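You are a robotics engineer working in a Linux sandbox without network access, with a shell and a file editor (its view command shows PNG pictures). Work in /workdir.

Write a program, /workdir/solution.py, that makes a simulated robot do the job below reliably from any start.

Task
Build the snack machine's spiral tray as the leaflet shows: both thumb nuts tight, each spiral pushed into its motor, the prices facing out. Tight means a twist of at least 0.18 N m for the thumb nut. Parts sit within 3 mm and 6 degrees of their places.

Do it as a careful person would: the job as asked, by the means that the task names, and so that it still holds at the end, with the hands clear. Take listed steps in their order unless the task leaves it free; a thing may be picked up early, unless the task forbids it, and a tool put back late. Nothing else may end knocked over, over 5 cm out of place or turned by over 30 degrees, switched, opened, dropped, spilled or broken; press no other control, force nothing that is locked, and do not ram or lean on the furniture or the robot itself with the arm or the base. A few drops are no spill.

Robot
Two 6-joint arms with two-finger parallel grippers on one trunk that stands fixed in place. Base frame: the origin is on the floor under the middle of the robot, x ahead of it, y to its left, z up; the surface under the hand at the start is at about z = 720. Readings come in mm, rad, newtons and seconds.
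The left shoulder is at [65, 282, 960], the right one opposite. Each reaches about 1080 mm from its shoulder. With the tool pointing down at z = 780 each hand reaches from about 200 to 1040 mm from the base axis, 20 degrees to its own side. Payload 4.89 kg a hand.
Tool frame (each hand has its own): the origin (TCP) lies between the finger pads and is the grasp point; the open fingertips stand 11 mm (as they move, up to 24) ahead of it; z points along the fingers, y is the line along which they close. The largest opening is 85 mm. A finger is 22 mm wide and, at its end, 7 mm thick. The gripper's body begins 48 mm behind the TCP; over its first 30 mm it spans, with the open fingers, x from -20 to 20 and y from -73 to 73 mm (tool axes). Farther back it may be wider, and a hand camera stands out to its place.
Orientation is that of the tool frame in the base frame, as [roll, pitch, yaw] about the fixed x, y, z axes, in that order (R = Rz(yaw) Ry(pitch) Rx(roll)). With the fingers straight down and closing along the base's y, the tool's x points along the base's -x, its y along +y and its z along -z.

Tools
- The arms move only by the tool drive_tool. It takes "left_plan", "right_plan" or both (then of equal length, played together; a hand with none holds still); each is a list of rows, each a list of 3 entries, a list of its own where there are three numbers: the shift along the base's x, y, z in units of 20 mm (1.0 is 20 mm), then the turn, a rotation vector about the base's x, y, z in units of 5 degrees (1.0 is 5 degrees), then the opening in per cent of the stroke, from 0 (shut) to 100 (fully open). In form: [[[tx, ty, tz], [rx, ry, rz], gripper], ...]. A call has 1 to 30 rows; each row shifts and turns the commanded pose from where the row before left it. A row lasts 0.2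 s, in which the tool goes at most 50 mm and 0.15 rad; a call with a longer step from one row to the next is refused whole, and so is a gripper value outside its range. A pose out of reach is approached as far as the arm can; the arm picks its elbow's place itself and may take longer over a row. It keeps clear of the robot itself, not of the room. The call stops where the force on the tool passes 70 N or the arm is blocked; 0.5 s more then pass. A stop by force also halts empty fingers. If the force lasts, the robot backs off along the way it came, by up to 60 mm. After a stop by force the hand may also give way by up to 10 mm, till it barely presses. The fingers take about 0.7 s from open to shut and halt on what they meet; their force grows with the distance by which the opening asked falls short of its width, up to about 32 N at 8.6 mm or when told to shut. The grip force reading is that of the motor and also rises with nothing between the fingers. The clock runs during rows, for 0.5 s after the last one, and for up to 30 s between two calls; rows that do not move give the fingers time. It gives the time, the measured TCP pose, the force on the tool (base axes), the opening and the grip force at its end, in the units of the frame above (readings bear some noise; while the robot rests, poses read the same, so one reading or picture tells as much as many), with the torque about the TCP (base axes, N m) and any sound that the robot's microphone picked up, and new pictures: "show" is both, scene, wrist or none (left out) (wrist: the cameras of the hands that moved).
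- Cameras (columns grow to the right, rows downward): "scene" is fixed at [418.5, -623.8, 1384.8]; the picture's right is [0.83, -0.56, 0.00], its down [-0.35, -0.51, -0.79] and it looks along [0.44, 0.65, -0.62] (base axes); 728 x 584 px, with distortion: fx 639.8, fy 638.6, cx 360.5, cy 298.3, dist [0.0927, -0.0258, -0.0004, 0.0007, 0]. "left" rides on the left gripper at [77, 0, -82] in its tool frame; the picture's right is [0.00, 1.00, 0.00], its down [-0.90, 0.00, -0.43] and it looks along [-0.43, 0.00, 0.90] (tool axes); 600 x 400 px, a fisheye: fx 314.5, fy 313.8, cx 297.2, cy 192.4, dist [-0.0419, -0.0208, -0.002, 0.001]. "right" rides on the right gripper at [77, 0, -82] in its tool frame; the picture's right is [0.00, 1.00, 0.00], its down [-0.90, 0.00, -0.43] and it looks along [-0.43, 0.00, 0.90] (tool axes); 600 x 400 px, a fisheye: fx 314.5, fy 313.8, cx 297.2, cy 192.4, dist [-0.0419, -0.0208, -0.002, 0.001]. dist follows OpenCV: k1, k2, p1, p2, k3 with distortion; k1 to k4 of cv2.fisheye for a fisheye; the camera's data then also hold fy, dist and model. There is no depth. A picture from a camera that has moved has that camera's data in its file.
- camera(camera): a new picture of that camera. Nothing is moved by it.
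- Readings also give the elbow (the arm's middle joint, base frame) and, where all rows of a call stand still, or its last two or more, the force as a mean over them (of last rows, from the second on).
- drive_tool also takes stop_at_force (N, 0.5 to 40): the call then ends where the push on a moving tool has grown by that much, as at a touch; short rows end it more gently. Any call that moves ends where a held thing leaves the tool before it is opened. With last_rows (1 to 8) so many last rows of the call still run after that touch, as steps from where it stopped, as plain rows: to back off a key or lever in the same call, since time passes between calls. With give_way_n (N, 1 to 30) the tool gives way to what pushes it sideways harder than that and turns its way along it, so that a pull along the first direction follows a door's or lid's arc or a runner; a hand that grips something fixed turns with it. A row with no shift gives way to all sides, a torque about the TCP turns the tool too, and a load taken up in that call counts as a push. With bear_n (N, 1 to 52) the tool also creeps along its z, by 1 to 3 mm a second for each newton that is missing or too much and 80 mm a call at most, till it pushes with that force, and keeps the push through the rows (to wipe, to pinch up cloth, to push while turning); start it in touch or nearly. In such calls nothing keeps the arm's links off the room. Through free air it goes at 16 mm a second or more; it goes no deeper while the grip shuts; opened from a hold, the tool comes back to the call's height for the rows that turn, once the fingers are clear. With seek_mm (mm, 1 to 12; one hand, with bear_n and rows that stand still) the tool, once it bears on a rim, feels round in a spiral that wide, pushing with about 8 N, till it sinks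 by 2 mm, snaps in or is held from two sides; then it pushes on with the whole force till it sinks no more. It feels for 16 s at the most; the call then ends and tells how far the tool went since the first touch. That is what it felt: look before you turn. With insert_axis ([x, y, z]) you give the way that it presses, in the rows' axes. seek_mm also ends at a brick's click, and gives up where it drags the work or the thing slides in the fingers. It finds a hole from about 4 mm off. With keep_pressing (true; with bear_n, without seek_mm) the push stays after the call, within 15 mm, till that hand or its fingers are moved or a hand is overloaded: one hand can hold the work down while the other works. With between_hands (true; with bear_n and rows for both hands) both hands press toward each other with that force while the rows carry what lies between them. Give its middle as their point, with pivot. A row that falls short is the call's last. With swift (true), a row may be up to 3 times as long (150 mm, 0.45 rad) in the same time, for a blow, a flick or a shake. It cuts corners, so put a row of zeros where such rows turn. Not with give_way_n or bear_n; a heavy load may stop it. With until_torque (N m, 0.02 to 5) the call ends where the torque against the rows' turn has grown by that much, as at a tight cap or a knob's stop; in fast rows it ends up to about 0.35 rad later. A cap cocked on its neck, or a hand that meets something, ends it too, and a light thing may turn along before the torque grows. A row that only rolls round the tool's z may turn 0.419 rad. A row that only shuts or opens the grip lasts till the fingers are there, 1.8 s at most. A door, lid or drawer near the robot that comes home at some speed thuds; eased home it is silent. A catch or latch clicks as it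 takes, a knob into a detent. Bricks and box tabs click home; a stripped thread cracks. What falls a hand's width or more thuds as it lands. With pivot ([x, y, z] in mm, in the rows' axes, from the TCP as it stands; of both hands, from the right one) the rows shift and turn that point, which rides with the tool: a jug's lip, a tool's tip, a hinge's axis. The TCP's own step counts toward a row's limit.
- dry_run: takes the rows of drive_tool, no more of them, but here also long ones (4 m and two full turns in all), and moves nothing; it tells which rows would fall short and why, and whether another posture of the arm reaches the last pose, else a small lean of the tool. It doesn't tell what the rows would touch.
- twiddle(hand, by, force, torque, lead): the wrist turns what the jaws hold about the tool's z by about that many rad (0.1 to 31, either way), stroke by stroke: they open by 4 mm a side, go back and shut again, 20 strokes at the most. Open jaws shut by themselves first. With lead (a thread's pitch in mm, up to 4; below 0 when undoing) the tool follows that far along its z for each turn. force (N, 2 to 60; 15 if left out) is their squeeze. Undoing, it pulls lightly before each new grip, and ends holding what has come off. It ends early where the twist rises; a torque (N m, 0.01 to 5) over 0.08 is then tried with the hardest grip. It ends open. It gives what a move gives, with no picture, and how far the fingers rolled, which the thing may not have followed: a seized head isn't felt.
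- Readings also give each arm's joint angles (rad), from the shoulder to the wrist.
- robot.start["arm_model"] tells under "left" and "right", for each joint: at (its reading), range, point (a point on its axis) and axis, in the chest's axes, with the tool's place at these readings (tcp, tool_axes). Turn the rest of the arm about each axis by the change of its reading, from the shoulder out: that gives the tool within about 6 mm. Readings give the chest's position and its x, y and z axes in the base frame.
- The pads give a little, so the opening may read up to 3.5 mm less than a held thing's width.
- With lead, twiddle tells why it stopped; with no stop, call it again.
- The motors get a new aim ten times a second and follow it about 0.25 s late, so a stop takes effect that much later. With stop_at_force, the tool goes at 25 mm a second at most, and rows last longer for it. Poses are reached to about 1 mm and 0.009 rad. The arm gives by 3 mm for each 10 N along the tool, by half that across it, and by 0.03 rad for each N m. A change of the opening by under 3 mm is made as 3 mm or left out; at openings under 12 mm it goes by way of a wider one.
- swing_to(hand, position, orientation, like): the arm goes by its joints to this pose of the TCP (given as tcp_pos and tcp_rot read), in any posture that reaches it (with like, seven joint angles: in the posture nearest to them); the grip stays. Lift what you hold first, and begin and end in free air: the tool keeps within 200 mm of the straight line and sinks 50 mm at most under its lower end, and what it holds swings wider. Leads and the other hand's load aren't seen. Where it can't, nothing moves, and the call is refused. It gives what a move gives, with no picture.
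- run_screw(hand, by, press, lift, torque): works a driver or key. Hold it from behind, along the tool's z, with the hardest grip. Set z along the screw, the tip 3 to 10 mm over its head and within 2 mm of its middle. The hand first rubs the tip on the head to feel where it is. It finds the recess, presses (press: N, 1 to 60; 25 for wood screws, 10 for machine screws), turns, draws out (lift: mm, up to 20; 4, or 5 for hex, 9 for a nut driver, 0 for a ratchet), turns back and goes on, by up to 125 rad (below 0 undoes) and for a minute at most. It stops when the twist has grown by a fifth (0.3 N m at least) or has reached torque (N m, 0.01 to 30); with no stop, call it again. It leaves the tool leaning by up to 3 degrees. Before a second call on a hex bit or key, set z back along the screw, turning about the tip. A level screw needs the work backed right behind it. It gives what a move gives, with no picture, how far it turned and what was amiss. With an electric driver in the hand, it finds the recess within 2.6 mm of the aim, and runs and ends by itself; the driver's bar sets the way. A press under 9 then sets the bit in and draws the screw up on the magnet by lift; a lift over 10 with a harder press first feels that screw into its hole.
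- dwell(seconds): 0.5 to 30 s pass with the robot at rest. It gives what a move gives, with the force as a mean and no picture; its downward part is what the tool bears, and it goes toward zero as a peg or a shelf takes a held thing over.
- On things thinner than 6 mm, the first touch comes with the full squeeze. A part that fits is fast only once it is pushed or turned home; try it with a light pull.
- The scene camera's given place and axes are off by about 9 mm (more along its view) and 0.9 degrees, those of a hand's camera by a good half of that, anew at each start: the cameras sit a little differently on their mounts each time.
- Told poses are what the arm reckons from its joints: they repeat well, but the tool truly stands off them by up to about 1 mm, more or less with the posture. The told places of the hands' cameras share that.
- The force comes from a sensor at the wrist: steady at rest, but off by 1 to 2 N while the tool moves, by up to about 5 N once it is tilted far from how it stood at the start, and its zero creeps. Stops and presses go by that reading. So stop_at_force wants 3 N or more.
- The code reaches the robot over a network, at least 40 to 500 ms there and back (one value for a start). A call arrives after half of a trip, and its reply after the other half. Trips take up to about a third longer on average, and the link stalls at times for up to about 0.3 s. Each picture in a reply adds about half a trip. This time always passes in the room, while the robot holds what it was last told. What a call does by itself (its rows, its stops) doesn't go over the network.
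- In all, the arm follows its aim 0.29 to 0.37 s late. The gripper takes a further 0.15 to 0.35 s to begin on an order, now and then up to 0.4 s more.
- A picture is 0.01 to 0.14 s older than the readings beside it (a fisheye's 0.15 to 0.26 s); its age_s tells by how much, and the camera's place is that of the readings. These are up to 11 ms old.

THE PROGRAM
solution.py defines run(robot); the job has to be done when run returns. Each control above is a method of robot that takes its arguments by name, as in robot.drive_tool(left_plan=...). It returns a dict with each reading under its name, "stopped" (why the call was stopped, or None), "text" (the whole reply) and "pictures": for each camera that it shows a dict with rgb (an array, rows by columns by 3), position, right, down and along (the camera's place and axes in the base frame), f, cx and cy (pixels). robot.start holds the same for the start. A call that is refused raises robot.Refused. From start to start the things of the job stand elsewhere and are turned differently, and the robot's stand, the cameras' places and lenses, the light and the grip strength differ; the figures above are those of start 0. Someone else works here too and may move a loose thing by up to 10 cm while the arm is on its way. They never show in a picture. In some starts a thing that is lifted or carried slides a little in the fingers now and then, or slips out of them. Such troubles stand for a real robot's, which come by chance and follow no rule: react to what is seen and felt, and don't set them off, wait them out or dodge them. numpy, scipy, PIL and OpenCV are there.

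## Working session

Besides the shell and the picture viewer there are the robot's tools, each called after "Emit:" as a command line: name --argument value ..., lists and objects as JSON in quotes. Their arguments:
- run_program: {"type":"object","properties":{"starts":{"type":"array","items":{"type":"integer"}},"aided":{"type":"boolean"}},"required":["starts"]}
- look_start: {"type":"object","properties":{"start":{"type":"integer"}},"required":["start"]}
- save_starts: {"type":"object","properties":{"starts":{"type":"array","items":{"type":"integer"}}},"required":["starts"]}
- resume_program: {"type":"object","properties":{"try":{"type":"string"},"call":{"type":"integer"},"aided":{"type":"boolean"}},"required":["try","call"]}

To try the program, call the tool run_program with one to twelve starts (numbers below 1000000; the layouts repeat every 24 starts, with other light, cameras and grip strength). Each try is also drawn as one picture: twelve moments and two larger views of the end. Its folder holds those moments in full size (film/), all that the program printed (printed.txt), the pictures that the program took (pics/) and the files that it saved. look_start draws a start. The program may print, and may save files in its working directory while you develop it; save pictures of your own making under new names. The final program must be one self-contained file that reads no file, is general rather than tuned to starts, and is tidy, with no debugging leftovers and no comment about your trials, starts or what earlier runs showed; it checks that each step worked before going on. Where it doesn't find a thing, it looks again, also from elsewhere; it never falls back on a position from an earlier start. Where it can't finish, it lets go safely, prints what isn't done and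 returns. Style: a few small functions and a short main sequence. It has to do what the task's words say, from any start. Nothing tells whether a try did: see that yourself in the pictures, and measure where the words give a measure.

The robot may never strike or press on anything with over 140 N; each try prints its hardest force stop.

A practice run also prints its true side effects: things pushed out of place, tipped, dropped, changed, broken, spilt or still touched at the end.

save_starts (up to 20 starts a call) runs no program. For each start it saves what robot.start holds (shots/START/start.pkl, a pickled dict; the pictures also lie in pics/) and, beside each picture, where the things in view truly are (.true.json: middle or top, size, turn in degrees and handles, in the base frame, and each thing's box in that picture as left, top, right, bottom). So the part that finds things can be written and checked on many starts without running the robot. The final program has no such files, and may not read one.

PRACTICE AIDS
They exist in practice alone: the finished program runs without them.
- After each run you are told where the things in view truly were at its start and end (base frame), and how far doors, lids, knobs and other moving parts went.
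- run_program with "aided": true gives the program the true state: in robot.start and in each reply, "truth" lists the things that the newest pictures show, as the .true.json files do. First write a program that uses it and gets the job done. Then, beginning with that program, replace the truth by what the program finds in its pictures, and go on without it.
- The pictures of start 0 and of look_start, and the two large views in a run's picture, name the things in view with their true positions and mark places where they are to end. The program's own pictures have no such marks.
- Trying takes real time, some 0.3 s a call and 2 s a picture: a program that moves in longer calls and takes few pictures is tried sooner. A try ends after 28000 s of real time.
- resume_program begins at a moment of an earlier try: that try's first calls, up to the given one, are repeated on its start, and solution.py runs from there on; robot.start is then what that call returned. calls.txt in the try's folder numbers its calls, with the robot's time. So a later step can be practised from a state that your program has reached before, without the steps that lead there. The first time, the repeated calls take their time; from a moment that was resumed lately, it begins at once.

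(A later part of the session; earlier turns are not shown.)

Emit:
run_program --starts '[120,121,124,126,129,130,133,134,135,138,139,143]'

```text
start 120: the program ran to its end; ended at 1876 s after 770 calls; force stops 0; side effects: none; picture: runs/034_start120/film.png
truly, at the start (base frame, mm): spiral tray middle [815.0, 136.0, 763.0], turned -89.0 degrees; spiral motor middle [745.0, -340.0, 748.0], turned 26.0 degrees; spiral motor middle [600.0, -231.0, 748.0], turned 113.0 degrees; spiral motor middle [880.0, -304.0, 748.0], turned -36.0 degrees; spiral motor middle [999.0, -281.0, 748.0], turned -140.0 degrees; clamp bar middle [604.0, 184.0, 726.0], turned -72.0 degrees; wire spiral middle [627.0, 492.0, 750.0], turned 173.0 degrees; wire spiral middle [706.0, 483.0, 750.0], turned 173.0 degrees; wire spiral middle [786.0, 474.0, 750.0], turned 173.0 degrees; wire spiral middle [865.0, 465.0, 750.0], turned 173.0 degrees; lane divider middle [710.0, -158.0, 754.0], turned 15.0 degrees; lane divider middle [744.0, -149.0, 754.0], turned 15.0 degrees; lane divider middle [778.0, -141.0, 754.0], turned 15.0 degrees; blue price tag middle [843.0, -103.0, 744.0], turned -86.0 degrees; purple price tag middle [889.0, -191.0, 744.0], turned -86.0 degrees; orange price tag middle [849.0, -193.0, 744.0], turned -86.0 degrees
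truly, at the end (base frame, mm): spiral tray middle [697.0, 137.0, 763.0], turned -89.0 degrees; spiral motor middle [794.0, 26.0, 754.0], turned -89.0 degrees; spiral motor middle [789.0, 251.0, 754.0], turned -89.0 degrees; spiral motor middle [790.0, 176.0, 754.0], turned -89.0 degrees; spiral motor middle [792.0, 102.0, 754.0], turned -89.0 degrees; clamp bar middle [790.0, 139.0, 788.0], turned -89.0 degrees; wire spiral middle [704.0, 98.0, 750.0], turned -88.0 degrees; wire spiral middle [702.0, 249.0, 751.0], turned -88.0 degrees; wire spiral middle [703.0, 173.0, 750.0], turned -88.0 degrees; wire spiral middle [706.0, 24.0, 750.0], turned -88.0 degrees; lane divider middle [685.0, 61.0, 752.0], turned 91.0 degrees; lane divider middle [684.0, 137.0, 752.0], turned 91.0 degrees; lane divider middle [683.0, 211.0, 752.0], turned 91.0 degrees; blue price tag middle [586.0, 247.0, 742.0], turned -88.0 degrees; purple price tag middle [587.0, 172.0, 742.0], turned -89.0 degrees; orange price tag middle [589.0, 97.0, 742.0], turned -89.0 degrees
The tray is built.

start 121: the program ran to its end; ended at 1753 s after 716 calls; force stops 0; side effects: none; picture: runs/034_start121/film.png
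truly, at the start (base frame, mm): spiral tray middle [781.0, 112.0, 763.0], turned -88.0 degrees; spiral motor middle [595.0, -348.0, 748.0], turned 124.0 degrees; spiral motor middle [772.0, -282.0, 748.0], turned 150.0 degrees; spiral motor middle [677.0, -354.0, 748.0], turned 69.0 degrees; spiral motor middle [714.0, -139.0, 748.0], turned -28.0 degrees; clamp bar middle [605.0, 92.0, 726.0], turned -90.0 degrees; wire spiral middle [613.0, 401.0, 750.0], turned -170.0 degrees; wire spiral middle [691.0, 415.0, 750.0], turned -170.0 degrees; wire spiral middle [758.0, 508.0, 750.0], turned -170.0 degrees; wire spiral middle [849.0, 442.0, 750.0], turned -170.0 degrees; lane divider middle [576.0, -174.0, 754.0], turned -9.0 degrees; lane divider middle [611.0, -180.0, 754.0], turned -9.0 degrees; lane divider middle [645.0, -185.0, 754.0], turned -9.0 degrees; blue price tag middle [857.0, -113.0, 744.0], turned -99.0 degrees; purple price tag middle [884.0, -208.0, 744.0], turned -99.0 degrees; orange price tag middle [844.0, -202.0, 744.0], turned -99.0 degrees
truly, at the end (base frame, mm): spiral tray middle [698.0, 114.0, 763.0], turned -88.0 degrees; spiral motor middle [797.0, 5.0, 754.0], turned -88.0 degrees; spiral motor middle [792.0, 155.0, 754.0], turned -88.0 degrees; spiral motor middle [794.0, 80.0, 754.0], turned -88.0 degrees; spiral motor middle [789.0, 230.0, 754.0], turned -88.0 degrees; clamp bar middle [794.0, 117.0, 788.0], turned -88.0 degrees; wire spiral middle [705.0, 151.0, 750.0], turned -88.0 degrees; wire spiral middle [703.0, 226.0, 750.0], turned -88.0 degrees; wire spiral middle [710.0, 1.0, 750.0], turned -87.0 degrees; wire spiral middle [708.0, 77.0, 750.0], turned -88.0 degrees; lane divider middle [689.0, 39.0, 752.0],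 turned 92.0 degrees; lane divider middle [684.0, 189.0, 752.0], turned 92.0 degrees; lane divider middle [686.0, 114.0, 752.0], turned 92.0 degrees; blue price tag middle [586.0, 222.0, 742.0], turned -88.0 degrees; purple price tag middle [588.0, 148.0, 742.0], turned -88.0 degrees; orange price tag middle [592.0, 73.0, 742.0], turned -88.0 degrees
The tray is built.

start 124: the program ran to its end; ended at 2185 s after 845 calls; force stops 0; side effects: none; picture: runs/034_start124/film.png
truly, at the start (base frame, mm): spiral tray middle [767.0, 126.0, 763.0], turned -89.0 degrees; spiral motor middle [829.0, -303.0, 748.0], turned 62.0 degrees; spiral motor middle [1065.0, -173.0, 748.0], turned 44.0 degrees; spiral motor middle [752.0, -123.0, 748.0], turned -135.0 degrees; spiral motor middle [999.0, -277.0, 748.0], turned 72.0 degrees; clamp bar middle [589.0, 179.0, 726.0], turned 95.0 degrees; wire spiral middle [607.0, 451.0, 750.0], turned -176.0 degrees; wire spiral middle [687.0, 456.0, 750.0], turned -176.0 degrees; wire spiral middle [767.0, 461.0, 750.0], turned -176.0 degrees; wire spiral middle [925.0, 478.0, 748.0], turned 146.0 degrees; lane divider middle [594.0, -195.0, 754.0], turned 1.0 degrees; lane divider middle [629.0, -195.0, 754.0], turned 1.0 degrees; lane divider middle [664.0, -194.0, 754.0], turned 1.0 degrees; blue price tag middle [827.0, -89.0, 744.0], turned -93.0 degrees; purple price tag middle [863.0, -181.0, 744.0], turned -93.0 degrees; orange price tag middle [823.0, -179.0, 744.0], turned -93.0 degrees
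truly, at the end (base frame, mm): spiral tray middle [698.0, 126.0, 763.0], turned -89.0 degrees; spiral motor middle [793.0, 91.0, 754.0], turned -88.0 degrees; spiral motor middle [792.0, 165.0, 754.0], turned -89.0 degrees; spiral motor middle [790.0, 241.0, 754.0], turned -88.0 degrees; spiral motor middle [796.0, 15.0, 754.0], turned -88.0 degrees; clamp bar middle [793.0, 128.0, 788.0], turned 92.0 degrees; wire spiral middle [705.0, 163.0, 750.0], turned -89.0 degrees; wire spiral middle [703.0, 238.0, 750.0], turned -88.0 degrees; wire spiral middle [706.0, 87.0, 751.0], turned -86.0 degrees; wire spiral middle [708.0, 12.0, 750.0], turned -88.0 degrees; lane divider middle [688.0, 51.0, 752.0], turned 92.0 degrees; lane divider middle [686.0, 126.0, 752.0], turned 91.0 degrees; lane divider middle [684.0, 200.0, 752.0], turned 91.0 degrees; blue price tag middle [587.0, 235.0, 742.0], turned -89.0 degrees; purple price tag middle [589.0, 161.0, 742.0], turned -88.0 degrees; orange price tag middle [591.0, 86.0, 742.0], turned -89.0 degrees
Trouble: the motor is not where it was.
Not done: parts keep leaving their seats. Still to fit: blue tag

start 126: the program ran to its end; ended at 1775 s after 712 calls; force stops 0; side effects: none; picture: runs/034_start126/film.png
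truly, at the start (base frame, mm): spiral tray middle [811.0, 175.0, 763.0], turned -90.0 degrees; spiral motor middle [792.0, -61.0, 748.0], turned -112.0 degrees; spiral motor middle [732.0, -253.0, 748.0], turned 63.0 degrees; spiral motor middle [811.0, -187.0, 748.0], turned -137.0 degrees; spiral motor middle [832.0, -271.0, 748.0], turned 62.0 degrees; clamp bar middle [633.0, 126.0, 726.0], turned 103.0 degrees; wire spiral middle [641.0, 522.0, 750.0], turned -179.0 degrees; wire spiral middle [721.0, 523.0, 750.0], turned -179.0 degrees; wire spiral middle [801.0, 524.0, 750.0], turned -179.0 degrees; wire spiral middle [881.0, 525.0, 750.0], turned -179.0 degrees; lane divider middle [634.0, -121.0, 754.0], turned -2.0 degrees; lane divider middle [669.0, -122.0, 754.0], turned -2.0 degrees; lane divider middle [704.0, -123.0, 754.0], turned -2.0 degrees; blue price tag middle [893.0, -47.0, 744.0], turned -78.0 degrees; purple price tag middle [952.0, -126.0, 744.0], turned -78.0 degrees; orange price tag middle [913.0, -135.0, 744.0], turned -78.0 degrees
truly, at the end (base frame, mm): spiral tray middle [693.0, 177.0, 763.0], turned -90.0 degrees; spiral motor middle [787.0, 289.0, 754.0], turned -90.0 degrees; spiral motor middle [788.0, 139.0, 754.0], turned -90.0 degrees; spiral motor middle [788.0, 215.0, 754.0], turned -90.0 degrees; spiral motor middle [788.0, 64.0, 754.0], turned -90.0 degrees; clamp bar middle [788.0, 178.0, 788.0], turned 90.0 degrees; wire spiral middle [700.0, 213.0, 750.0], turned -89.0 degrees; wire spiral middle [700.0, 288.0, 750.0], turned -89.0 degrees; wire spiral middle [700.0, 140.0, 751.0], turned -90.0 degrees; wire spiral middle [701.0, 64.0, 750.0], turned -90.0 degrees; lane divider middle [681.0, 101.0, 752.0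], turned 90.0 degrees; lane divider middle [681.0, 252.0, 752.0], turned 90.0 degrees; lane divider middle [681.0, 177.0, 752.0], turned 90.0 degrees; blue price tag middle [584.0, 289.0, 742.0], turned -90.0 degrees; purple price tag middle [584.0, 214.0, 742.0], turned -90.0 degrees; orange price tag middle [584.0, 139.0, 742.0], turned -90.0 degrees
The tray is built.

start 129: the program ran to its end; ended at 2428 s after 986 calls; force stops 0; side effects: none; picture: runs/034_start129/film.png
truly, at the start (base frame, mm): spiral tray middle [795.0, 230.0, 763.0], turned 97.0 degrees; spiral motor middle [897.0, -206.0, 748.0], turned -25.0 degrees; spiral motor middle [796.0, -253.0, 748.0], turned -69.0 degrees; spiral motor middle [730.0, -195.0, 748.0], turned 45.0 degrees; spiral motor middle [1042.0, -92.0, 748.0], turned -171.0 degrees; clamp bar middle [607.0, 169.0, 726.0], turned -84.0 degrees; wire spiral middle [641.0, 543.0, 750.0], turned 177.0 degrees; wire spiral middle [721.0, 539.0, 750.0], turned 177.0 degrees; wire spiral middle [801.0, 535.0, 750.0], turned 177.0 degrees; wire spiral middle [1065.0, 529.0, 744.0], turned 120.0 degrees; lane divider middle [586.0, -117.0, 754.0], turned 6.0 degrees; lane divider middle [621.0, -113.0, 754.0], turned 6.0 degrees; lane divider middle [656.0, -110.0, 754.0], turned 6.0 degrees; blue price tag middle [809.0, -1.0, 744.0], turned -75.0 degrees; purple price tag middle [871.0, -77.0, 744.0], turned -75.0 degrees; orange price tag middle [832.0, -87.0, 744.0], turned -75.0 degrees
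truly, at the end (base frame, mm): spiral tray middle [707.0, 231.0, 763.0], turned 97.0 degrees; spiral motor middle [617.0, 183.0, 754.0], turned 97.0 degrees; spiral motor middle [609.0, 258.0, 754.0], turned 97.0 degrees; spiral motor middle [600.0, 332.0, 754.0], turned 97.0 degrees; spiral motor middle [626.0, 108.0, 754.0], turned 97.0 degrees; clamp bar middle [613.0, 221.0, 788.0], turned -83.0 degrees; wire spiral middle [695.0, 268.0, 750.0], turned 97.0 degrees; wire spiral middle [685.0, 343.0, 750.0], turned 97.0 degrees; wire spiral middle [704.0, 195.0, 751.0], turned 97.0 degrees; wire spiral middle [713.0, 118.0, 751.0], turned 97.0 degrees; lane divider middle [729.0, 158.0, 752.0], turned 97.0 degrees; lane divider middle [719.0, 233.0, 752.0], turned 97.0 degrees; lane divider middle [710.0, 307.0, 752.0], turned 97.0 degrees; blue price tag middle [828.0, 133.0, 742.0], turned 97.0 degrees; purple price tag middle [820.0, 207.0, 742.0], turned 97.0 degrees; orange price tag middle [811.0, 281.0, 742.0], turned 97.0 degrees
Trouble: the left arm did not arrive (stopped in row 5 (left hand): the held thing left the tool; the commanded pose is now the measured one).
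Trouble: the spiral does not go in.
Trouble: the left arm did not arrive (stopped in row 5 (left hand): the held thing left the tool; the commanded pose is now the measured one).
The tray is built.

start 130: the program ran to its end; ended at 1917 s after 710 calls; force stops 0; side effects: none; picture: runs/034_start130/film.png
truly, at the start (base frame, mm): spiral tray middle [811.0, 167.0, 763.0], turned -83.0 degrees; spiral motor middle [782.0, -45.0, 748.0], turned -91.0 degrees; spiral motor middle [705.0, -275.0, 748.0], turned -150.0 degrees; spiral motor middle [632.0, -217.0, 748.0], turned 178.0 degrees; spiral motor middle [833.0, -50.0, 748.0], turned -90.0 degrees; clamp bar middle [625.0, 183.0, 726.0], turned -91.0 degrees; wire spiral middle [642.0, 512.0, 750.0], turned -176.0 degrees; wire spiral middle [721.0, 519.0, 750.0], turned -176.0 degrees; wire spiral middle [801.0, 525.0, 750.0], turned -176.0 degrees; wire spiral middle [881.0, 531.0, 750.0], turned -176.0 degrees; lane divider middle [646.0, -100.0, 754.0], turned 1.0 degrees; lane divider middle [681.0, -100.0, 754.0], turned 1.0 degrees; lane divider middle [716.0, -99.0, 754.0], turned 1.0 degrees; blue price tag middle [880.0, -103.0, 744.0], turned -78.0 degrees; purple price tag middle [938.0, -182.0, 744.0], turned -78.0 degrees; orange price tag middle [899.0, -191.0, 744.0], turned -78.0 degrees
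truly, at the end (base frame, mm): spiral tray middle [712.0, 167.0, 763.0], turned -83.0 degrees; spiral motor middle [792.0, 290.0, 754.0], turned -83.0 degrees; spiral motor middle [819.0, 67.0, 754.0], turned -83.0 degrees; spiral motor middle [810.0, 142.0, 754.0], turned -83.0 degrees; spiral motor middle [801.0, 216.0, 754.0], turned -83.0 degrees; clamp bar middle [806.0, 179.0, 788.0], turned -83.0 degrees; wire spiral middle [705.0, 279.0, 750.0], turned -82.0 degrees; wire spiral middle [714.0, 205.0, 750.0], turned -82.0 degrees; wire spiral middle [724.0, 131.0, 750.0], turned -83.0 degrees; wire spiral middle [733.0, 56.0, 751.0], turned -82.0 degrees; lane divider middle [709.0, 92.0, 752.0], turned 97.0 degrees; lane divider middle [690.0, 240.0, 752.0], turned 97.0 degrees; lane divider middle [700.0, 166.0, 752.0], turned 97.0 degrees; blue price tag middle [590.0, 266.0, 742.0], turned -83.0 degrees; purple price tag middle [599.0, 191.0, 742.0], turned -83.0 degrees; orange price tag middle [608.0, 117.0, 742.0], turned -83.0 degrees
The tray is built.

start 133: the program ran to its end; ended at 1981 s after 768 calls; force stops 0; side effects: none; picture: runs/034_start133/film.png
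truly, at the start (base frame, mm): spiral tray middle [845.0, 177.0, 763.0], turned -86.0 degrees; spiral motor middle [1035.0, -118.0, 748.0], turned -61.0 degrees; spiral motor middle [780.0, -176.0, 748.0], turned 135.0 degrees; spiral motor middle [818.0, -89.0, 748.0], turned 171.0 degrees; spiral motor middle [749.0, -257.0, 748.0], turned 102.0 degrees; clamp bar middle [633.0, 221.0, 726.0], turned -91.0 degrees; wire spiral middle [670.0, 512.0, 750.0], turned -175.0 degrees; wire spiral middle [750.0, 518.0, 750.0], turned -175.0 degrees; wire spiral middle [830.0, 524.0, 750.0], turned -175.0 degrees; wire spiral middle [1000.0, 532.0, 748.0], turned 120.0 degrees; lane divider middle [621.0, -121.0, 754.0], turned 2.0 degrees; lane divider middle [656.0, -120.0, 754.0], turned 2.0 degrees; lane divider middle [691.0, -119.0, 754.0], turned 2.0 degrees; blue price tag middle [909.0, -87.0, 744.0], turned -92.0 degrees; purple price tag middle [946.0, -179.0, 744.0], turned -92.0 degrees; orange price tag middle [907.0, -177.0, 744.0], turned -92.0 degrees
truly, at the end (base frame, mm): spiral tray middle [701.0, 204.0, 763.0], turned -88.0 degrees; spiral motor middle [797.0, 169.0, 754.0], turned -88.0 degrees; spiral motor middle [795.0, 245.0, 754.0], turned -88.0 degrees; spiral motor middle [792.0, 320.0, 754.0], turned -88.0 degrees; spiral motor middle [799.0, 95.0, 754.0], turned -88.0 degrees; clamp bar middle [797.0, 207.0, 788.0], turned -88.0 degrees; wire spiral middle [706.0, 316.0, 750.0], turned -88.0 degrees; wire spiral middle [708.0, 241.0, 750.0], turned -88.0 degrees; wire spiral middle [711.0, 166.0, 751.0], turned -88.0 degrees; wire spiral middle [713.0, 91.0, 750.0], turned -88.0 degrees; lane divider middle [691.0, 129.0, 752.0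], turned 91.0 degrees; lane divider middle [689.0, 204.0, 752.0], turned 92.0 degrees; lane divider middle [687.0, 279.0, 752.0], turned 92.0 degrees; blue price tag middle [589.0, 314.0, 742.0], turned -88.0 degrees; purple price tag middle [592.0, 239.0, 742.0], turned -88.0 degrees; orange price tag middle [594.0, 163.0, 742.0], turned -89.0 degrees
The tray is built.

start 134: the program ran to its end; ended at 2288 s after 959 calls; force stops 0; side effects: none; picture: runs/034_start134/film.png
truly, at the start (base frame, mm): spiral tray middle [774.0, 119.0, 763.0], turned -93.0 degrees; spiral motor middle [928.0, -120.0, 748.0], turned -158.0 degrees; spiral motor middle [760.0, -186.0, 748.0], turned -12.0 degrees; spiral motor middle [791.0, -286.0, 748.0], turned -170.0 degrees; spiral motor middle [776.0, -372.0, 748.0], turned -9.0 degrees; clamp bar middle [611.0, 121.0, 726.0], turned 90.0 degrees; wire spiral middle [633.0, 462.0, 750.0], turned 178.0 degrees; wire spiral middle [712.0, 459.0, 750.0], turned 178.0 degrees; wire spiral middle [792.0, 455.0, 750.0], turned 178.0 degrees; wire spiral middle [963.0, 430.0, 748.0], turned 77.0 degrees; lane divider middle [585.0, -208.0, 754.0], turned 11.0 degrees; lane divider middle [619.0, -202.0, 754.0], turned 11.0 degrees; lane divider middle [653.0, -195.0, 754.0], turned 11.0 degrees; blue price tag middle [818.0, -105.0, 744.0], turned -87.0 degrees; purple price tag middle [862.0, -193.0, 744.0], turned -87.0 degrees; orange price tag middle [822.0, -195.0, 744.0], turned -87.0 degrees
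truly, at the end (base frame, mm): spiral tray middle [701.0, 119.0, 763.0], turned -93.0 degrees; spiral motor middle [800.0, 228.0, 754.0], turned -93.0 degrees; spiral motor middle [796.0, 152.0, 754.0], turned -93.0 degrees; spiral motor middle [793.0, 78.0, 754.0], turned -93.0 degrees; spiral motor middle [790.0, 2.0, 754.0], turned -93.0 degrees; clamp bar middle [796.0, 115.0, 788.0], turned 88.0 degrees; wire spiral middle [706.0, 80.0, 751.0], turned -91.0 degrees; wire spiral middle [713.0, 232.0, 750.0], turned -92.0 degrees; wire spiral middle [710.0, 155.0, 750.0], turned -92.0 degrees; wire spiral middle [703.0, 6.0, 750.0], turned -93.0 degrees; lane divider middle [684.0, 45.0, 752.0], turned 88.0 degrees; lane divider middle [688.0, 120.0, 752.0], turned 88.0 degrees; lane divider middle [691.0, 195.0, 752.0], turned 88.0 degrees; blue price tag middle [597.0, 236.0, 742.0], turned -92.0 degrees; purple price tag middle [594.0, 161.0, 742.0], turned -92.0 degrees; orange price tag middle [591.0, 86.0, 742.0], turned -92.0 degrees
Trouble: the left arm did not arrive (stopped in row 6 (left hand): the held thing left the tool; the commanded pose is now the measured one).
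Trouble: the jaws missed the divider.
Not done: parts keep leaving their seats. Still to fit: blue tag

start 135: the program ran to its end; ended at 1141 s after 517 calls; force stops 0; side effects: none; picture: runs/034_start135/film.png
truly, at the start (base frame, mm): spiral tray middle [804.0, 164.0, 763.0], turned -89.0 degrees; spiral motor middle [985.0, -146.0, 748.0], turned 133.0 degrees; spiral motor middle [749.0, -194.0, 748.0], turned 109.0 degrees; spiral motor middle [817.0, -152.0, 748.0], turned 145.0 degrees; spiral motor middle [824.0, -57.0, 748.0], turned -75.0 degrees; clamp bar middle [625.0, 128.0, 726.0], turned -87.0 degrees; wire spiral middle [670.0, 533.0, 750.0], turned 162.0 degrees; wire spiral middle [746.0, 509.0, 750.0], turned 162.0 degrees; wire spiral middle [823.0, 485.0, 750.0], turned 162.0 degrees; wire spiral middle [899.0, 461.0, 750.0], turned 162.0 degrees; lane divider middle [622.0, -103.0, 754.0], turned 0.0 degrees; lane divider middle [657.0, -104.0, 754.0], turned 0.0 degrees; lane divider middle [692.0, -104.0, 754.0], turned 0.0 degrees; blue price tag middle [886.0, -91.0, 744.0], turned -87.0 degrees; purple price tag middle [930.0, -179.0, 744.0], turned -87.0 degrees; orange price tag middle [890.0, -181.0, 744.0], turned -87.0 degrees
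truly, at the end (base frame, mm): spiral tray middle [804.0, 164.0, 763.0], turned -89.0 degrees; spiral motor middle [985.0, -146.0, 748.0], turned 133.0 degrees; spiral motor middle [749.0, -194.0, 748.0], turned 109.0 degrees; spiral motor middle [817.0, -152.0, 748.0], turned 145.0 degrees; spiral motor middle [824.0, -57.0, 748.0], turned -75.0 degrees; clamp bar middle [807.0, 162.0, 732.0], turned -88.0 degrees; wire spiral middle [670.0, 533.0, 750.0], turned 162.0 degrees; wire spiral middle [746.0, 509.0, 750.0], turned 162.0 degrees; wire spiral middle [823.0, 485.0, 750.0], turned 162.0 degrees; wire spiral middle [899.0, 461.0, 750.0], turned 162.0 degrees; lane divider middle [622.0, -103.0, 754.0], turned 0.0 degrees; lane divider middle [657.0, -104.0, 754.0], turned 0.0 degrees; lane divider middle [692.0, -104.0, 754.0], turned 0.0 degrees; thumb nut middle [1052.0, -70.0, 728.0], turned -128.0 degrees; thumb nut middle [859.0, -290.0, 728.0], turned -90.0 degrees; spiral rest middle [783.0, 493.0, 725.0], turned -108.0 degrees
Trouble: the jaws missed the bar.
Trouble: the bar does not go in.
Trouble: the jaws missed the bar.
Trouble: the left arm did not arrive (stopped in row 4 (left hand): the held thing left the tool; the commanded pose is now the measured one).
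Trouble: the jaws missed the bar.
Trouble: the jaws missed the bar.
Trouble: the bar does not go in.
Not done: the same step failed again and again. Still to fit: motor, motor, motor, motor, bar, nut, nut, spiral, spiral, spiral, spiral, divider, divider, divider, blue tag, purple tag, orange tag, green tag

start 138: the program ran to its end; ended at 2096 s after 824 calls; force stops 0; side effects: none; picture: runs/034_start138/film.png
truly, at the start (base frame, mm): spiral tray middle [834.0, 181.0, 763.0], turned 85.0 degrees; spiral motor middle [764.0, -93.0, 748.0], turned -61.0 degrees; spiral motor middle [698.0, -289.0, 748.0], turned -134.0 degrees; spiral motor middle [773.0, -284.0, 748.0], turned -45.0 degrees; spiral motor middle [936.0, -304.0, 748.0], turned -61.0 degrees; clamp bar middle [617.0, 182.0, 726.0], turned -89.0 degrees; wire spiral middle [656.0, 477.0, 750.0], turned -177.0 degrees; wire spiral middle [736.0, 482.0, 750.0], turned -177.0 degrees; wire spiral middle [816.0, 486.0, 750.0], turned -177.0 degrees; wire spiral middle [896.0, 491.0, 750.0], turned -177.0 degrees; lane divider middle [620.0, -121.0, 754.0], turned 3.0 degrees; lane divider middle [655.0, -119.0, 754.0], turned 3.0 degrees; lane divider middle [690.0, -117.0, 754.0], turned 3.0 degrees; blue price tag middle [900.0, -106.0, 744.0], turned -90.0 degrees; purple price tag middle [940.0, -196.0, 744.0], turned -90.0 degrees; orange price tag middle [900.0, -196.0, 744.0], turned -90.0 degrees
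truly, at the end (base frame, mm): spiral tray middle [703.0, 181.0, 763.0], turned 86.0 degrees; spiral motor middle [617.0, 300.0, 754.0], turned 86.0 degrees; spiral motor middle [612.0, 225.0, 754.0], turned 86.0 degrees; spiral motor middle [606.0, 151.0, 754.0], turned 85.0 degrees; spiral motor middle [601.0, 76.0, 754.0], turned 86.0 degrees; clamp bar middle [609.0, 188.0, 788.0], turned -94.0 degrees; wire spiral middle [698.0, 220.0, 750.0], turned 86.0 degrees; wire spiral middle [704.0, 295.0, 750.0], turned 86.0 degrees; wire spiral middle [693.0, 144.0, 750.0], turned 86.0 degrees; wire spiral middle [687.0, 71.0, 750.0], turned 86.0 degrees; lane divider middle [710.0, 105.0, 752.0], turned 86.0 degrees; lane divider middle [715.0, 180.0, 752.0], turned 86.0 degrees; lane divider middle [721.0, 254.0, 752.0], turned 86.0 degrees; blue price tag middle [802.0, 61.0, 742.0], turned 86.0 degrees; purple price tag middle [808.0, 135.0, 742.0], turned 86.0 degrees; orange price tag middle [813.0, 210.0, 742.0], turned 86.0 degrees
The tray is built.

start 139: the program ran to its end; ended at 2796 s after 1070 calls; force stops 0; side effects: none; picture: runs/034_start139/film.png
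truly, at the start (base frame, mm): spiral tray middle [846.0, 186.0, 763.0], turned 93.0 degrees; spiral motor middle [838.0, -139.0, 748.0], turned 131.0 degrees; spiral motor middle [840.0, -310.0, 748.0], turned -139.0 degrees; spiral motor middle [750.0, -266.0, 748.0], turned 87.0 degrees; spiral motor middle [748.0, -57.0, 748.0], turned -83.0 degrees; clamp bar middle [632.0, 180.0, 726.0], turned -73.0 degrees; wire spiral middle [675.0, 510.0, 750.0], turned -179.0 degrees; wire spiral middle [755.0, 511.0, 750.0], turned -179.0 degrees; wire spiral middle [835.0, 512.0, 750.0], turned -179.0 degrees; wire spiral middle [1017.0, 484.0, 748.0], turned 84.0 degrees; lane divider middle [617.0, -152.0, 754.0], turned 8.0 degrees; lane divider middle [651.0, -147.0, 754.0], turned 8.0 degrees; lane divider middle [686.0, -142.0, 754.0], turned 8.0 degrees; blue price tag middle [922.0, -53.0, 744.0], turned -88.0 degrees; purple price tag middle [965.0, -142.0, 744.0], turned -88.0 degrees; orange price tag middle [925.0, -143.0, 744.0], turned -88.0 degrees
truly, at the end (base frame, mm): spiral tray middle [695.0, 187.0, 763.0], turned 93.0 degrees; spiral motor middle [599.0, 219.0, 754.0], turned 93.0 degrees; spiral motor middle [606.0, 69.0, 754.0], turned 92.0 degrees; spiral motor middle [602.0, 145.0, 754.0], turned 93.0 degrees; spiral motor middle [595.0, 295.0, 754.0], turned 92.0 degrees; clamp bar middle [601.0, 182.0, 788.0], turned -87.0 degrees; wire spiral middle [682.0, 300.0, 751.0], turned 93.0 degrees; wire spiral middle [686.0, 225.0, 750.0], turned 93.0 degrees; wire spiral middle [690.0, 150.0, 750.0], turned 93.0 degrees; wire spiral middle [692.0, 72.0, 751.0], turned 93.0 degrees; lane divider middle [712.0, 112.0, 752.0], turned 93.0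 degrees; lane divider middle [708.0, 187.0, 752.0], turned 93.0 degrees; lane divider middle [704.0, 262.0, 752.0], turned 93.0 degrees; blue price tag middle [810.0, 79.0, 742.0], turned 93.0 degrees; purple price tag middle [806.0, 155.0, 742.0], turned 93.0 degrees; orange price tag middle [802.0, 229.0, 742.0], turned 93.0 degrees
Trouble: the right arm did not arrive (stopped in row 5 (right hand): the held thing left the tool; the commanded pose is now the measured one).
Trouble: the left arm did not arrive (stopped in row 9 (left hand): the held thing left the tool; the commanded pose is now the measured one).
Trouble: the blue tag has been moved.
The tray is built.

start 143: the program ran to its end; ended at 2120 s after 797 calls; force stops 0; side effects: none; picture: runs/034_start143/film.png
truly, at the start (base frame, mm): spiral tray middle [786.0, 158.0, 763.0], turned -95.0 degrees; spiral motor middle [767.0, -201.0, 748.0], turned -37.0 degrees; spiral motor middle [926.0, -261.0, 748.0], turned 116.0 degrees; spiral motor middle [764.0, -77.0, 748.0], turned 162.0 degrees; spiral motor middle [833.0, -73.0, 748.0], turned -99.0 degrees; clamp bar middle [604.0, 143.0, 726.0], turned 91.0 degrees; wire spiral middle [649.0, 486.0, 750.0], turned 179.0 degrees; wire spiral middle [729.0, 485.0, 750.0], turned 179.0 degrees; wire spiral middle [809.0, 484.0, 750.0], turned 179.0 degrees; wire spiral middle [1054.0, 519.0, 744.0], turned 161.0 degrees; lane divider middle [615.0, -107.0, 754.0], turned -1.0 degrees; lane divider middle [650.0, -107.0, 754.0], turned -1.0 degrees; lane divider middle [685.0, -108.0, 754.0], turned -1.0 degrees; blue price tag middle [895.0, -76.0, 744.0], turned -92.0 degrees; purple price tag middle [931.0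, -167.0, 744.0], turned -92.0 degrees; orange price tag middle [891.0, -165.0, 744.0], turned -92.0 degrees
truly, at the end (base frame, mm): spiral tray middle [706.0, 160.0, 763.0], turned -95.0 degrees; spiral motor middle [797.0, 114.0, 754.0], turned -94.0 degrees; spiral motor middle [791.0, 40.0, 754.0], turned -95.0 degrees; spiral motor middle [803.0, 190.0, 754.0], turned -95.0 degrees; spiral motor middle [810.0, 264.0, 754.0], turned -95.0 degrees; clamp bar middle [800.0, 152.0, 788.0], turned 85.0 degrees; wire spiral middle [717.0, 196.0, 750.0], turned -95.0 degrees; wire spiral middle [722.0, 269.0, 750.0], turned -92.0 degrees; wire spiral middle [711.0, 120.0, 751.0], turned -94.0 degrees; wire spiral middle [704.0, 46.0, 751.0], turned -95.0 degrees; lane divider middle [688.0, 86.0, 752.0], turned 85.0 degrees; lane divider middle [694.0, 161.0, 752.0], turned 85.0 degrees; lane divider middle [700.0, 236.0, 752.0], turned 85.0 degrees; blue price tag middle [606.0, 281.0, 742.0], turned -95.0 degrees; purple price tag middle [600.0, 206.0, 742.0], turned -95.0 degrees; orange price tag middle [595.0, 131.0, 742.0], turned -95.0 degrees
Trouble: the right arm did not arrive (stopped in row 7 (right hand): the held thing left the tool; the commanded pose is now the measured one).
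The tray is built.
```

```bash
cd /workdir && ls dev && wc dev/p*.py && cp -r dev dev_bak_034 && cat runs/034_start135/log.txt | cut -c1-220 | head -120
```

```text
ba.py
build.sh
cam.py
corr0.npy
corr1.npy
corr2.npy
exams.py
exp.sh
found0.pkl
found1.pkl
found10.pkl
found11.pkl
found13.pkl
found14.pkl
found16.pkl
found19.pkl
found2.pkl
found22.pkl
found3.pkl
found4.pkl
found9.pkl
geo.py
geo2.py
geo3.py
lib0.py
log.py
look1.py
mounts.pkl
mounts_old.pkl
o1.py
p1_shapes.py
p2_vision.py
p3_arms.py
p4_job.py
resume.sh
rv.py
sheet.py
stats.py
sub.py
t_cal.py
t_col.py
t_det.py
t_div.py
t_ex.py
t_far.py
t_far2.py
t_far3.py
t_far4.py
t_plan.py
t_plan2.py
t_roll.py
t_roll2.py
t_search.py
t_track.py
t_track2.py
tv.py
x_drop.py
x_flat.py
  351  2223 15477 dev/p1_shapes.py
  424  2912 23315 dev/p2_vision.py
  320  2013 16216 dev/p3_arms.py
  650  4230 31325 dev/p4_job.py
 1745 11378 86333 total
  38 c21 p10 calibrate 10 shots mount [-4.3 -5.5 -3.2 -0.2 -0.2  0.4] res 0.19 
  75 c40 p19 calibrate 8 shots mount [ 3.8 -1.4 -6.4  0.2  0.1  0. ] res 0.12 
  75 c40 p19 tray tra 0.40 [ 0.   0.  -0.9  0.1 -0.2  0. ]; tra 0.45 [ 0.9  0.1 -1.2  0.1 -0.2 -0.1]; tra 0.44 [ 0.8 -0.  -0.9  0.  -0.2 -0.1]; tra 0.44 [ 2.3  1.3 -1.1  0.  -0.2  0.5] tray[804.3 163.3 718.8] y0.5 up1.00
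  75 c40 p19 survey 
    tray[804.3 163.3 718.8] y0.5 up1.00
    leaflet[992.1 190.3 718.7] y-1.3 up1.00
    bar[624.9 129.3 731.4] y3.4 up1.00
    divider[ 691.8 -103.2  753.6] y89.7 up1.00
    divider[ 655.9 -103.2  753.8] y89.7 up1.00
    divider[ 622.7 -102.6  751.6] y89.4 up1.00
    blue tag[885.7 -91.  743.4] y3.0 up1.00
    purple tag[ 929.5 -178.8  743.7] y1.5 up1.00
    orange tag[ 889.8 -180.9  743.6] y3.4 up1.00
    green tag[925.4 -89.1 743.2] y2.6 up1.00
    motor[ 984.1 -146.6  747.8] y-136.1 up1.00
    motor[ 748.8 -194.1  747.4] y-161.1 up1.00
    motor[ 817.2 -152.   747.3] y-125.6 up1.00
    motor[824.6 -56.8 747.5] y14.6 up1.00
    nut[ 858.9 -290.5  727.3] y0.0 up1.00
    nut[1052.6  -70.3  727. ] y-0.0 up1.00
    spiral[903.2 470.6 750.6] y-107.0 up1.00 r3
    spiral[750.8 519.4 750.1] y-107.1 up1.00 r-5
    spiral[826.8 495.9 749.6] y-105.7 up1.00 r-5
    spiral[674.3 543.1 747.3] y-107.6 up0.52 r59 [98s]
  75 c40 p19 === install bar [ 0.  0. 12.]
 113 c44 p21 examine (bar[624.3 127.7 725.4] y3.4 up1.00, 0.49) moved [-0.6 -1.6 -6.   0.2  0.   0. ]
 113 c44 p21 plan hop 1.2 left w30 goal[ 0.  0. 12.] y0 tilt 3 at [ 0.  -0.1 19.8] 
 123 c47 p22 bar above 0.60 [ 4.1 -2.7  0.  -0.  -0.  -0. ]
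 130 c52 p22 settle [630.5 125.2 760.7] err [ 0.1 -0.8 -0.   0.4  0.1 -0. ] 
 132 c53 p22 feel [ -0.9  -0.1 -15.5] left 0.3 F [ 0.5 -0.3  0.1] M [ 3.  7. -2.] gap 39.2 
 134 c55 p22 jaws gap 30.2 F [-0.2 -0.1 -0.1] 
 139 c58 p23 sight bar 0.26 [-0.   0.2 -0.  -0.  -0.   0.1]; bar 0.30 [ 0.3  0.3 -1.5  0.   0.2 -0.1]; ..22..; bar 0.31 [-0.3  1.6  6.7  0.  -5.8 -0. ]; tra 0.13 [ 0.  -0.  -2.  -0.  -0.1  0. ]; tra 0.70 [ 2.8 -3.2  0.5 
 142 c60 p24 sight bar 0.30 [-0.   0.1 -0.  -0.  -0.   0. ]; bar 0.33 [-1.3  0.2  1.3  0.  -1.1 -0. ]; ..22..; bar 0.26 [-0.9  1.2  1.7  0.   1.5 -0. ]; tra 0.70 [ 0.   0.   0.3 -0.1  0.   0. ]; tra 0.71 [ 0.1  0.3  0.4 
 146 c63 p24 settle [807.  160.2 762.5] err [ 0.1  0.1 -0.3 -0.3 -0.2 -0.2] 
 149 c64 p24 feel [ -0.   -0.  -15.7] left 6.2 F [-0.1  0.4 -1.6] M [-6. -1.  1.] gap 30.2 
 161 c70 p26 tray tra 0.27 [-0.  -0.   2.2 -0.  -0.3 -0. ]; tra 0.50 [-3.9 -1.7 -0.6 -0.1 -0.3 -0. ]; tra 0.34 [-3.3 -0.3 -0.9 -0.1 -0.2 -0.7]; tra 0.54 [ 1.2 -0.6 -0.6 -0.  -0.2  0.5] tray[803.2 158.7 719.4] y0.6 up1.00
 161 c70 p26 examine (bar[808.7 158.1 729.9] y0.3 up1.00, 0.35) moved [ 5.5 -0.6 -1.5 -0.  -0.  -0.3]
 173 c74 p28 tray tra 0.20 [-0.  -0.   2.4  0.1  0.2  0. ]; tra 0.37 [2.2 4.7 2.9 0.1 0.  0.3]; tra 0.37 [ 2.4  4.8  2.9  0.2 -0.   0.4]; tra 0.36 [ 0.8  1.5  2.7  0.2 -0.   1. ] tray[805.4 163.4 722.9] y0.9 up1.00
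 173 c74 p28 examine (bar[808.8 165.  742.4] y0.4 up1.00, 0.54) moved [ 3.4  1.7  7.5 -0.2  0.  -0.5]
 173 c74 p28 plan hop 0.9 left w30 goal[ 0.  0. 12.] y0 tilt 0 at [ 0.  -0.  19.8] 
 178 c76 p29 bar above 0.45 [ 2.9 -1.1 -0.   0.   0.  -0.2]
 185 c81 p29 settle [811.7 163.9 777.8] err [-0.1  0.4  0.  -0.3 -0.2  0.1] 
 187 c82 p29 feel [ -0.   -0.  -15.5] left -0.3 F [0.2 0.2 0. ] M [-3.  4.  0.] gap 38.9 
Trouble: the jaws missed the bar.
 229 c108 p40 tray tra 0.43 [-0.   0.  -0.4  0.1  0.  -0. ]; tra 0.56 [-0.4  2.6 -0.3  0.1  0.1 -0.4]; tra 0.56 [-0.3  2.6 -0.3  0.1  0.1 -0.4]; tra 0.56 [ 0.1  0.9 -0.3  0.1  0.1  0.5] tray[805.1 165.9 719.7] y0.5 up1.0
 252 c117 p44 search (bar[811.2 166.3 733.4] y-179.6 up-1.00, 0.50) [15s]
 252 c117 p44 survey 
    tray[805.1 165.9 719.7] y0.5 up1.00
    leaflet[992.9 189.5 718.2] y-1.5 up1.00
    bar[811.2 166.5 733.4] y-179.6 up-1.00
    divider[ 692.7 -103.2  752.4] y89.5 up1.00
    divider[ 622.8 -103.2  751.6] y89.6 up1.00
    divider[ 657.  -103.8  754.1] y89.8 up1.00
    blue tag[886.6 -90.3 741.8] y2.6 up1.00
    purple tag[ 929.9 -178.7  743.1] y1.9 up1.00
    orange tag[ 890.  -180.5  743.6] y2.2 up1.00
    green tag[926.6 -88.2 741.5] y2.4 up1.00
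    motor[824.8 -56.8 747.3] y13.3 up1.00
    motor[ 985.7 -146.3  746.3] y-138.7 up1.00
    motor[ 749.1 -194.   746.8] y-161.0 up1.00
    motor[ 817.8 -151.7  746.1] y-127.4 up1.00
    nut[ 858.8 -290.4  727.3] y0.0 up1.00
    nut[1053.7  -69.5  726.3] y-0.0 up1.00
    spiral[903.4 470.3 751.2] y-107.2 up1.00 r4
    spiral[674.5 543.7 750.3] y-107.1 up0.99 r-6
    spiral[750.4 519.4 750.2] y-107.1 up1.00 r-5
    spiral[827.7 494.7 751. ] y-107.1 up1.00 r2 [49s]
 252 c117 p44 === install bar [ 0.  0. 12.]
 290 c121 p46 tray tra 0.34 [ 0.  -0.   1.4 -0.1  0.1 -0. ]; tra 0.47 [ 1.1 -0.3 -0.  -0.1 -0.1  0.1]; tra 0.39 [ 0.7 -0.3  1.1 -0.2  0.1 -0. ]; tra 0.44 [ 1.   0.7  0.5 -0.1  0.   0.5] tray[806.2 165.7 720. ] y0.6 up1.0
 290 c121 p46 examine (bar[807.2 164.1 738.5] y-179.5 up-1.00, 0.54) moved [-5.1 -2.2  4.8  0.2 -3.9  0. ]
 290 c121 p46 plan hop 1.3 left w30 goal[ 0.  0. 12.] y180 tilt 15 at [  0.   -4.8 -21.9] 
 302 c124 p47 bar above 0.68 [ 4.4  0.2 -0.  -0.   0.  -0. ]
 309 c129 p47 settle [812.1 159.5 775.9] err [-0.1 -0.3 -0.3  0.4  0.2  0.3] 
 311 c130 p47 feel [ -0.2  -0.  -15.2] left 0.6 F [ 0.  -0.1  0.2] M [-1. -2. -2.] gap 39.6 
 313 c132 p47 jaws gap 29.9 F [-1.5 -1.1  0.2] 
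 317 c135 p48 sight bar 0.24 [ 0.   1.1  0.  -0.   0.   0. ]; bar 0.23 [ 1.  -0.6  1.8  0.   0.7 -0.1]; ..22..; bar 0.27 [  2.3   2.5   4.8   0.1 -11.2  -0.1]; tra 0.37 [ 0.  -0.  -0.6 -0.  -0.3 -0. ]; tra 0.74 [ 0.9 -5.
 320 c137 p49 sight bar 0.25 [ 0.   0.9  0.  -0.   0.   0. ]; bar 0.25 [ 1.9 -0.   1.8  0.  -5.3 -0.1]; ..22..; bar 0.30 [  5.5   1.6  -1.7  -0.  -12.3   0. ]; tra 0.67 [ 0.   0.  -0.2 -0.1 -0.1 -0. ]; tra 0.73 [ 0.1  0.
 327 c142 p49 settle [804.8 154.6 758.4] err [-0.2  0.6  2.6  0.2 -0.1 -0.1] 
 329 c143 p49 feel [ -0.   -0.  -18.6] left 18.6 F [-1.   0.8 -0.7] M [ 7. -4. -1.] gap 29.9 
 330 c145 p50 sight bar 0.33 [ 0.   2.7 -0.  -0.   0.   0.2]; bar 0.27 [ 1.1  0.2  0.4  0.  -0.7 -0.1]; ..22..; bar 0.31 [  3.6   2.4  -1.9   0.  -11.   -0. ]; tra 0.75 [ 0.  -0.   0.  -0.1 -0.1 -0. ]; tra 0.75 [ 0.1 -0.
 337 c150 p50 settle [804.6 155.1 757.9] err [ 0.1 -1.6  2.7 -0.2 -0.1  0.1] 
 338 c151 p50 feel [ -0.   -0.  -18.7] left 18.7 F [-1.6 -0.7  1.7] M [ 2. -3. -9.] gap 29.9 
 340 c153 p51 sight bar 0.36 [ 0.   2.7 -0.   0.   0.  -0. ]; bar 0.30 [-0.1  0.2 -2.1 -0.   5.9  0.2]; ..22..; bar 0.29 [  4.9   2.3  -1.8   0.1 -11.1  -0.1]; tra 0.74 [ 0.  -0.  -0.2 -0.1 -0.1 -0. ]; tra 0.76 [ 0.2 -0.
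 347 c158 p51 settle [804.8 155.3 764.6] err [ 0.4 -0.3  0.4 -0.1  0.3  0.1] 
 349 c159 p51 feel [ -0.   -0.  -16.4] left 11.9 F [ 0.3 -0.6 -1.8] M [ 5.  4. -1.] gap 29.9 
 350 c161 p52 sight bar 0.26 [-0.  1.  0.  0. -0. -0.]; bar 0.25 [ 1.4  0.2  4.5  0.  -5.5 -0. ]; ..22..; bar 0.31 [ 4.9  2.1 -2.8  0.  -8.5 -0.1]; tra 0.71 [-0.   0.   0.1 -0.1  0.1  0. ]; tra 0.73 [-0.3  0.1  0.  -0.1 
 357 c166 p52 settle [804.7 154.8 758.1] err [-0.4 -0.7  2.4 -0.2 -0.2 -0.2] 
 359 c167 p52 feel [ -0.   -0.  -18.4] left 18.4 F [-2.  -1.6  1.5] M [-4.  1. -8.] gap 29.9 
 360 c168 p52 jaws gap 29.9 F [-0.9 -1.6  0.3] 
 367 c172 p52 settle [811.7 159.2 771.2] err [-0.1  0.1  0.5 -0.1  0.2  0.1] 
 369 c173 p52 feel [ -0.   -0.  -16.5] left 5.7 F [ 0.  -0.5 -2.5] M [ 6.  0. -4.] gap 29.9 
 369 c173 p52 put_down bar[811.6 164.3 738.5] y-179.5 up-1.00 
Trouble: the bar does not go in.
 410 c198 p63 tray tra 0.30 [-0.  -0.  -4.   0.   0.1  0. ]; tra 0.63 [-3.3  6.1  0.4  0.  -0.  -0. ]; tra 0.63 [-3.3  6.1  0.4  0.  -0.  -0. ] tray[803.9 166.7 720.4] y0.5 up1.00
 431 c207 p67 search (bar[815.  166.8 733.5] y1.0 up-1.00, 0.49) [16s]
 431 c207 p67 survey 
    tray[803.9 166.7 720.4] y0.5 up1.00
    leaflet[992.  189.3 716.7] y-1.2 up1.00
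    bar[815.  166.9 733.5] y1.0 up-1.00
    divider[ 692.8 -103.4  751.4] y89.6 up1.00
    divider[ 659.  -103.5  752.7] y89.5 up1.00
    divider[ 622.7 -103.1  751. ] y89.5 up1.00
    blue tag[886.6 -90.3 741.6] y2.9 up1.00
    purple tag[ 930.2 -178.5  742.8] y1.9 up1.00
    orange tag[ 890.1 -180.7  743.4] y2.9 up1.00
    green tag[926.9 -88.2 740.9] y2.2 up1.00
    motor[ 817.5 -151.8  746.9] y-125.2 up1.00
    motor[ 985.5 -146.2  746. ] y-138.2 up1.00
    motor[ 748.8 -194.1  746.9] y-160.9 up1.00
    motor[825.  -57.  747.1] y12.6 up1.00
    nut[ 858.6 -290.4  727.5] y0.0 up1.00
    nut[1054.4  -69.   725.7] y-0.0 up1.00
    spiral[673.  543.9 750.1] y-107.3 up1.00 r-2
    spiral[903.3 470.9 750.8] y-107.0 up1.00 r5
    spiral[749.3 519.6 750.6] y-107.3 up1.00 r-2
    spiral[825.6 495.5 750.7] y-107.5 up1.00 r-0 [46s]
 431 c207 p67 === install bar [ 0.  0. 12.]
 471 c211 p69 tray tra 0.34 [-0.  -0.   3.1  0.1  0.1 -0. ]; tra 0.47 [ 2.6 -1.1  0.2 -0.1 -0.1  0. ]; tra 0.39 [ 2.2 -1.1  1.1 -0.2  0.1 -0.1]; tra 0.44 [ 1.4  0.6  0.4 -0.1 -0.1  0.5] tray[806.5 165.6 720.2] y0.6 up1.0
 471 c211 p69 examine (bar[810.8 167.1 738.7] y1.1 up-1.00, 0.52) moved [-6.8  1.3  5.4  0.3 -0.2  0.1]
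 471 c211 p69 plan hop 1.1 left w30 goal[ 0.  0. 12.] y0 tilt 3 at [  0.    0.  -19.8] 
```

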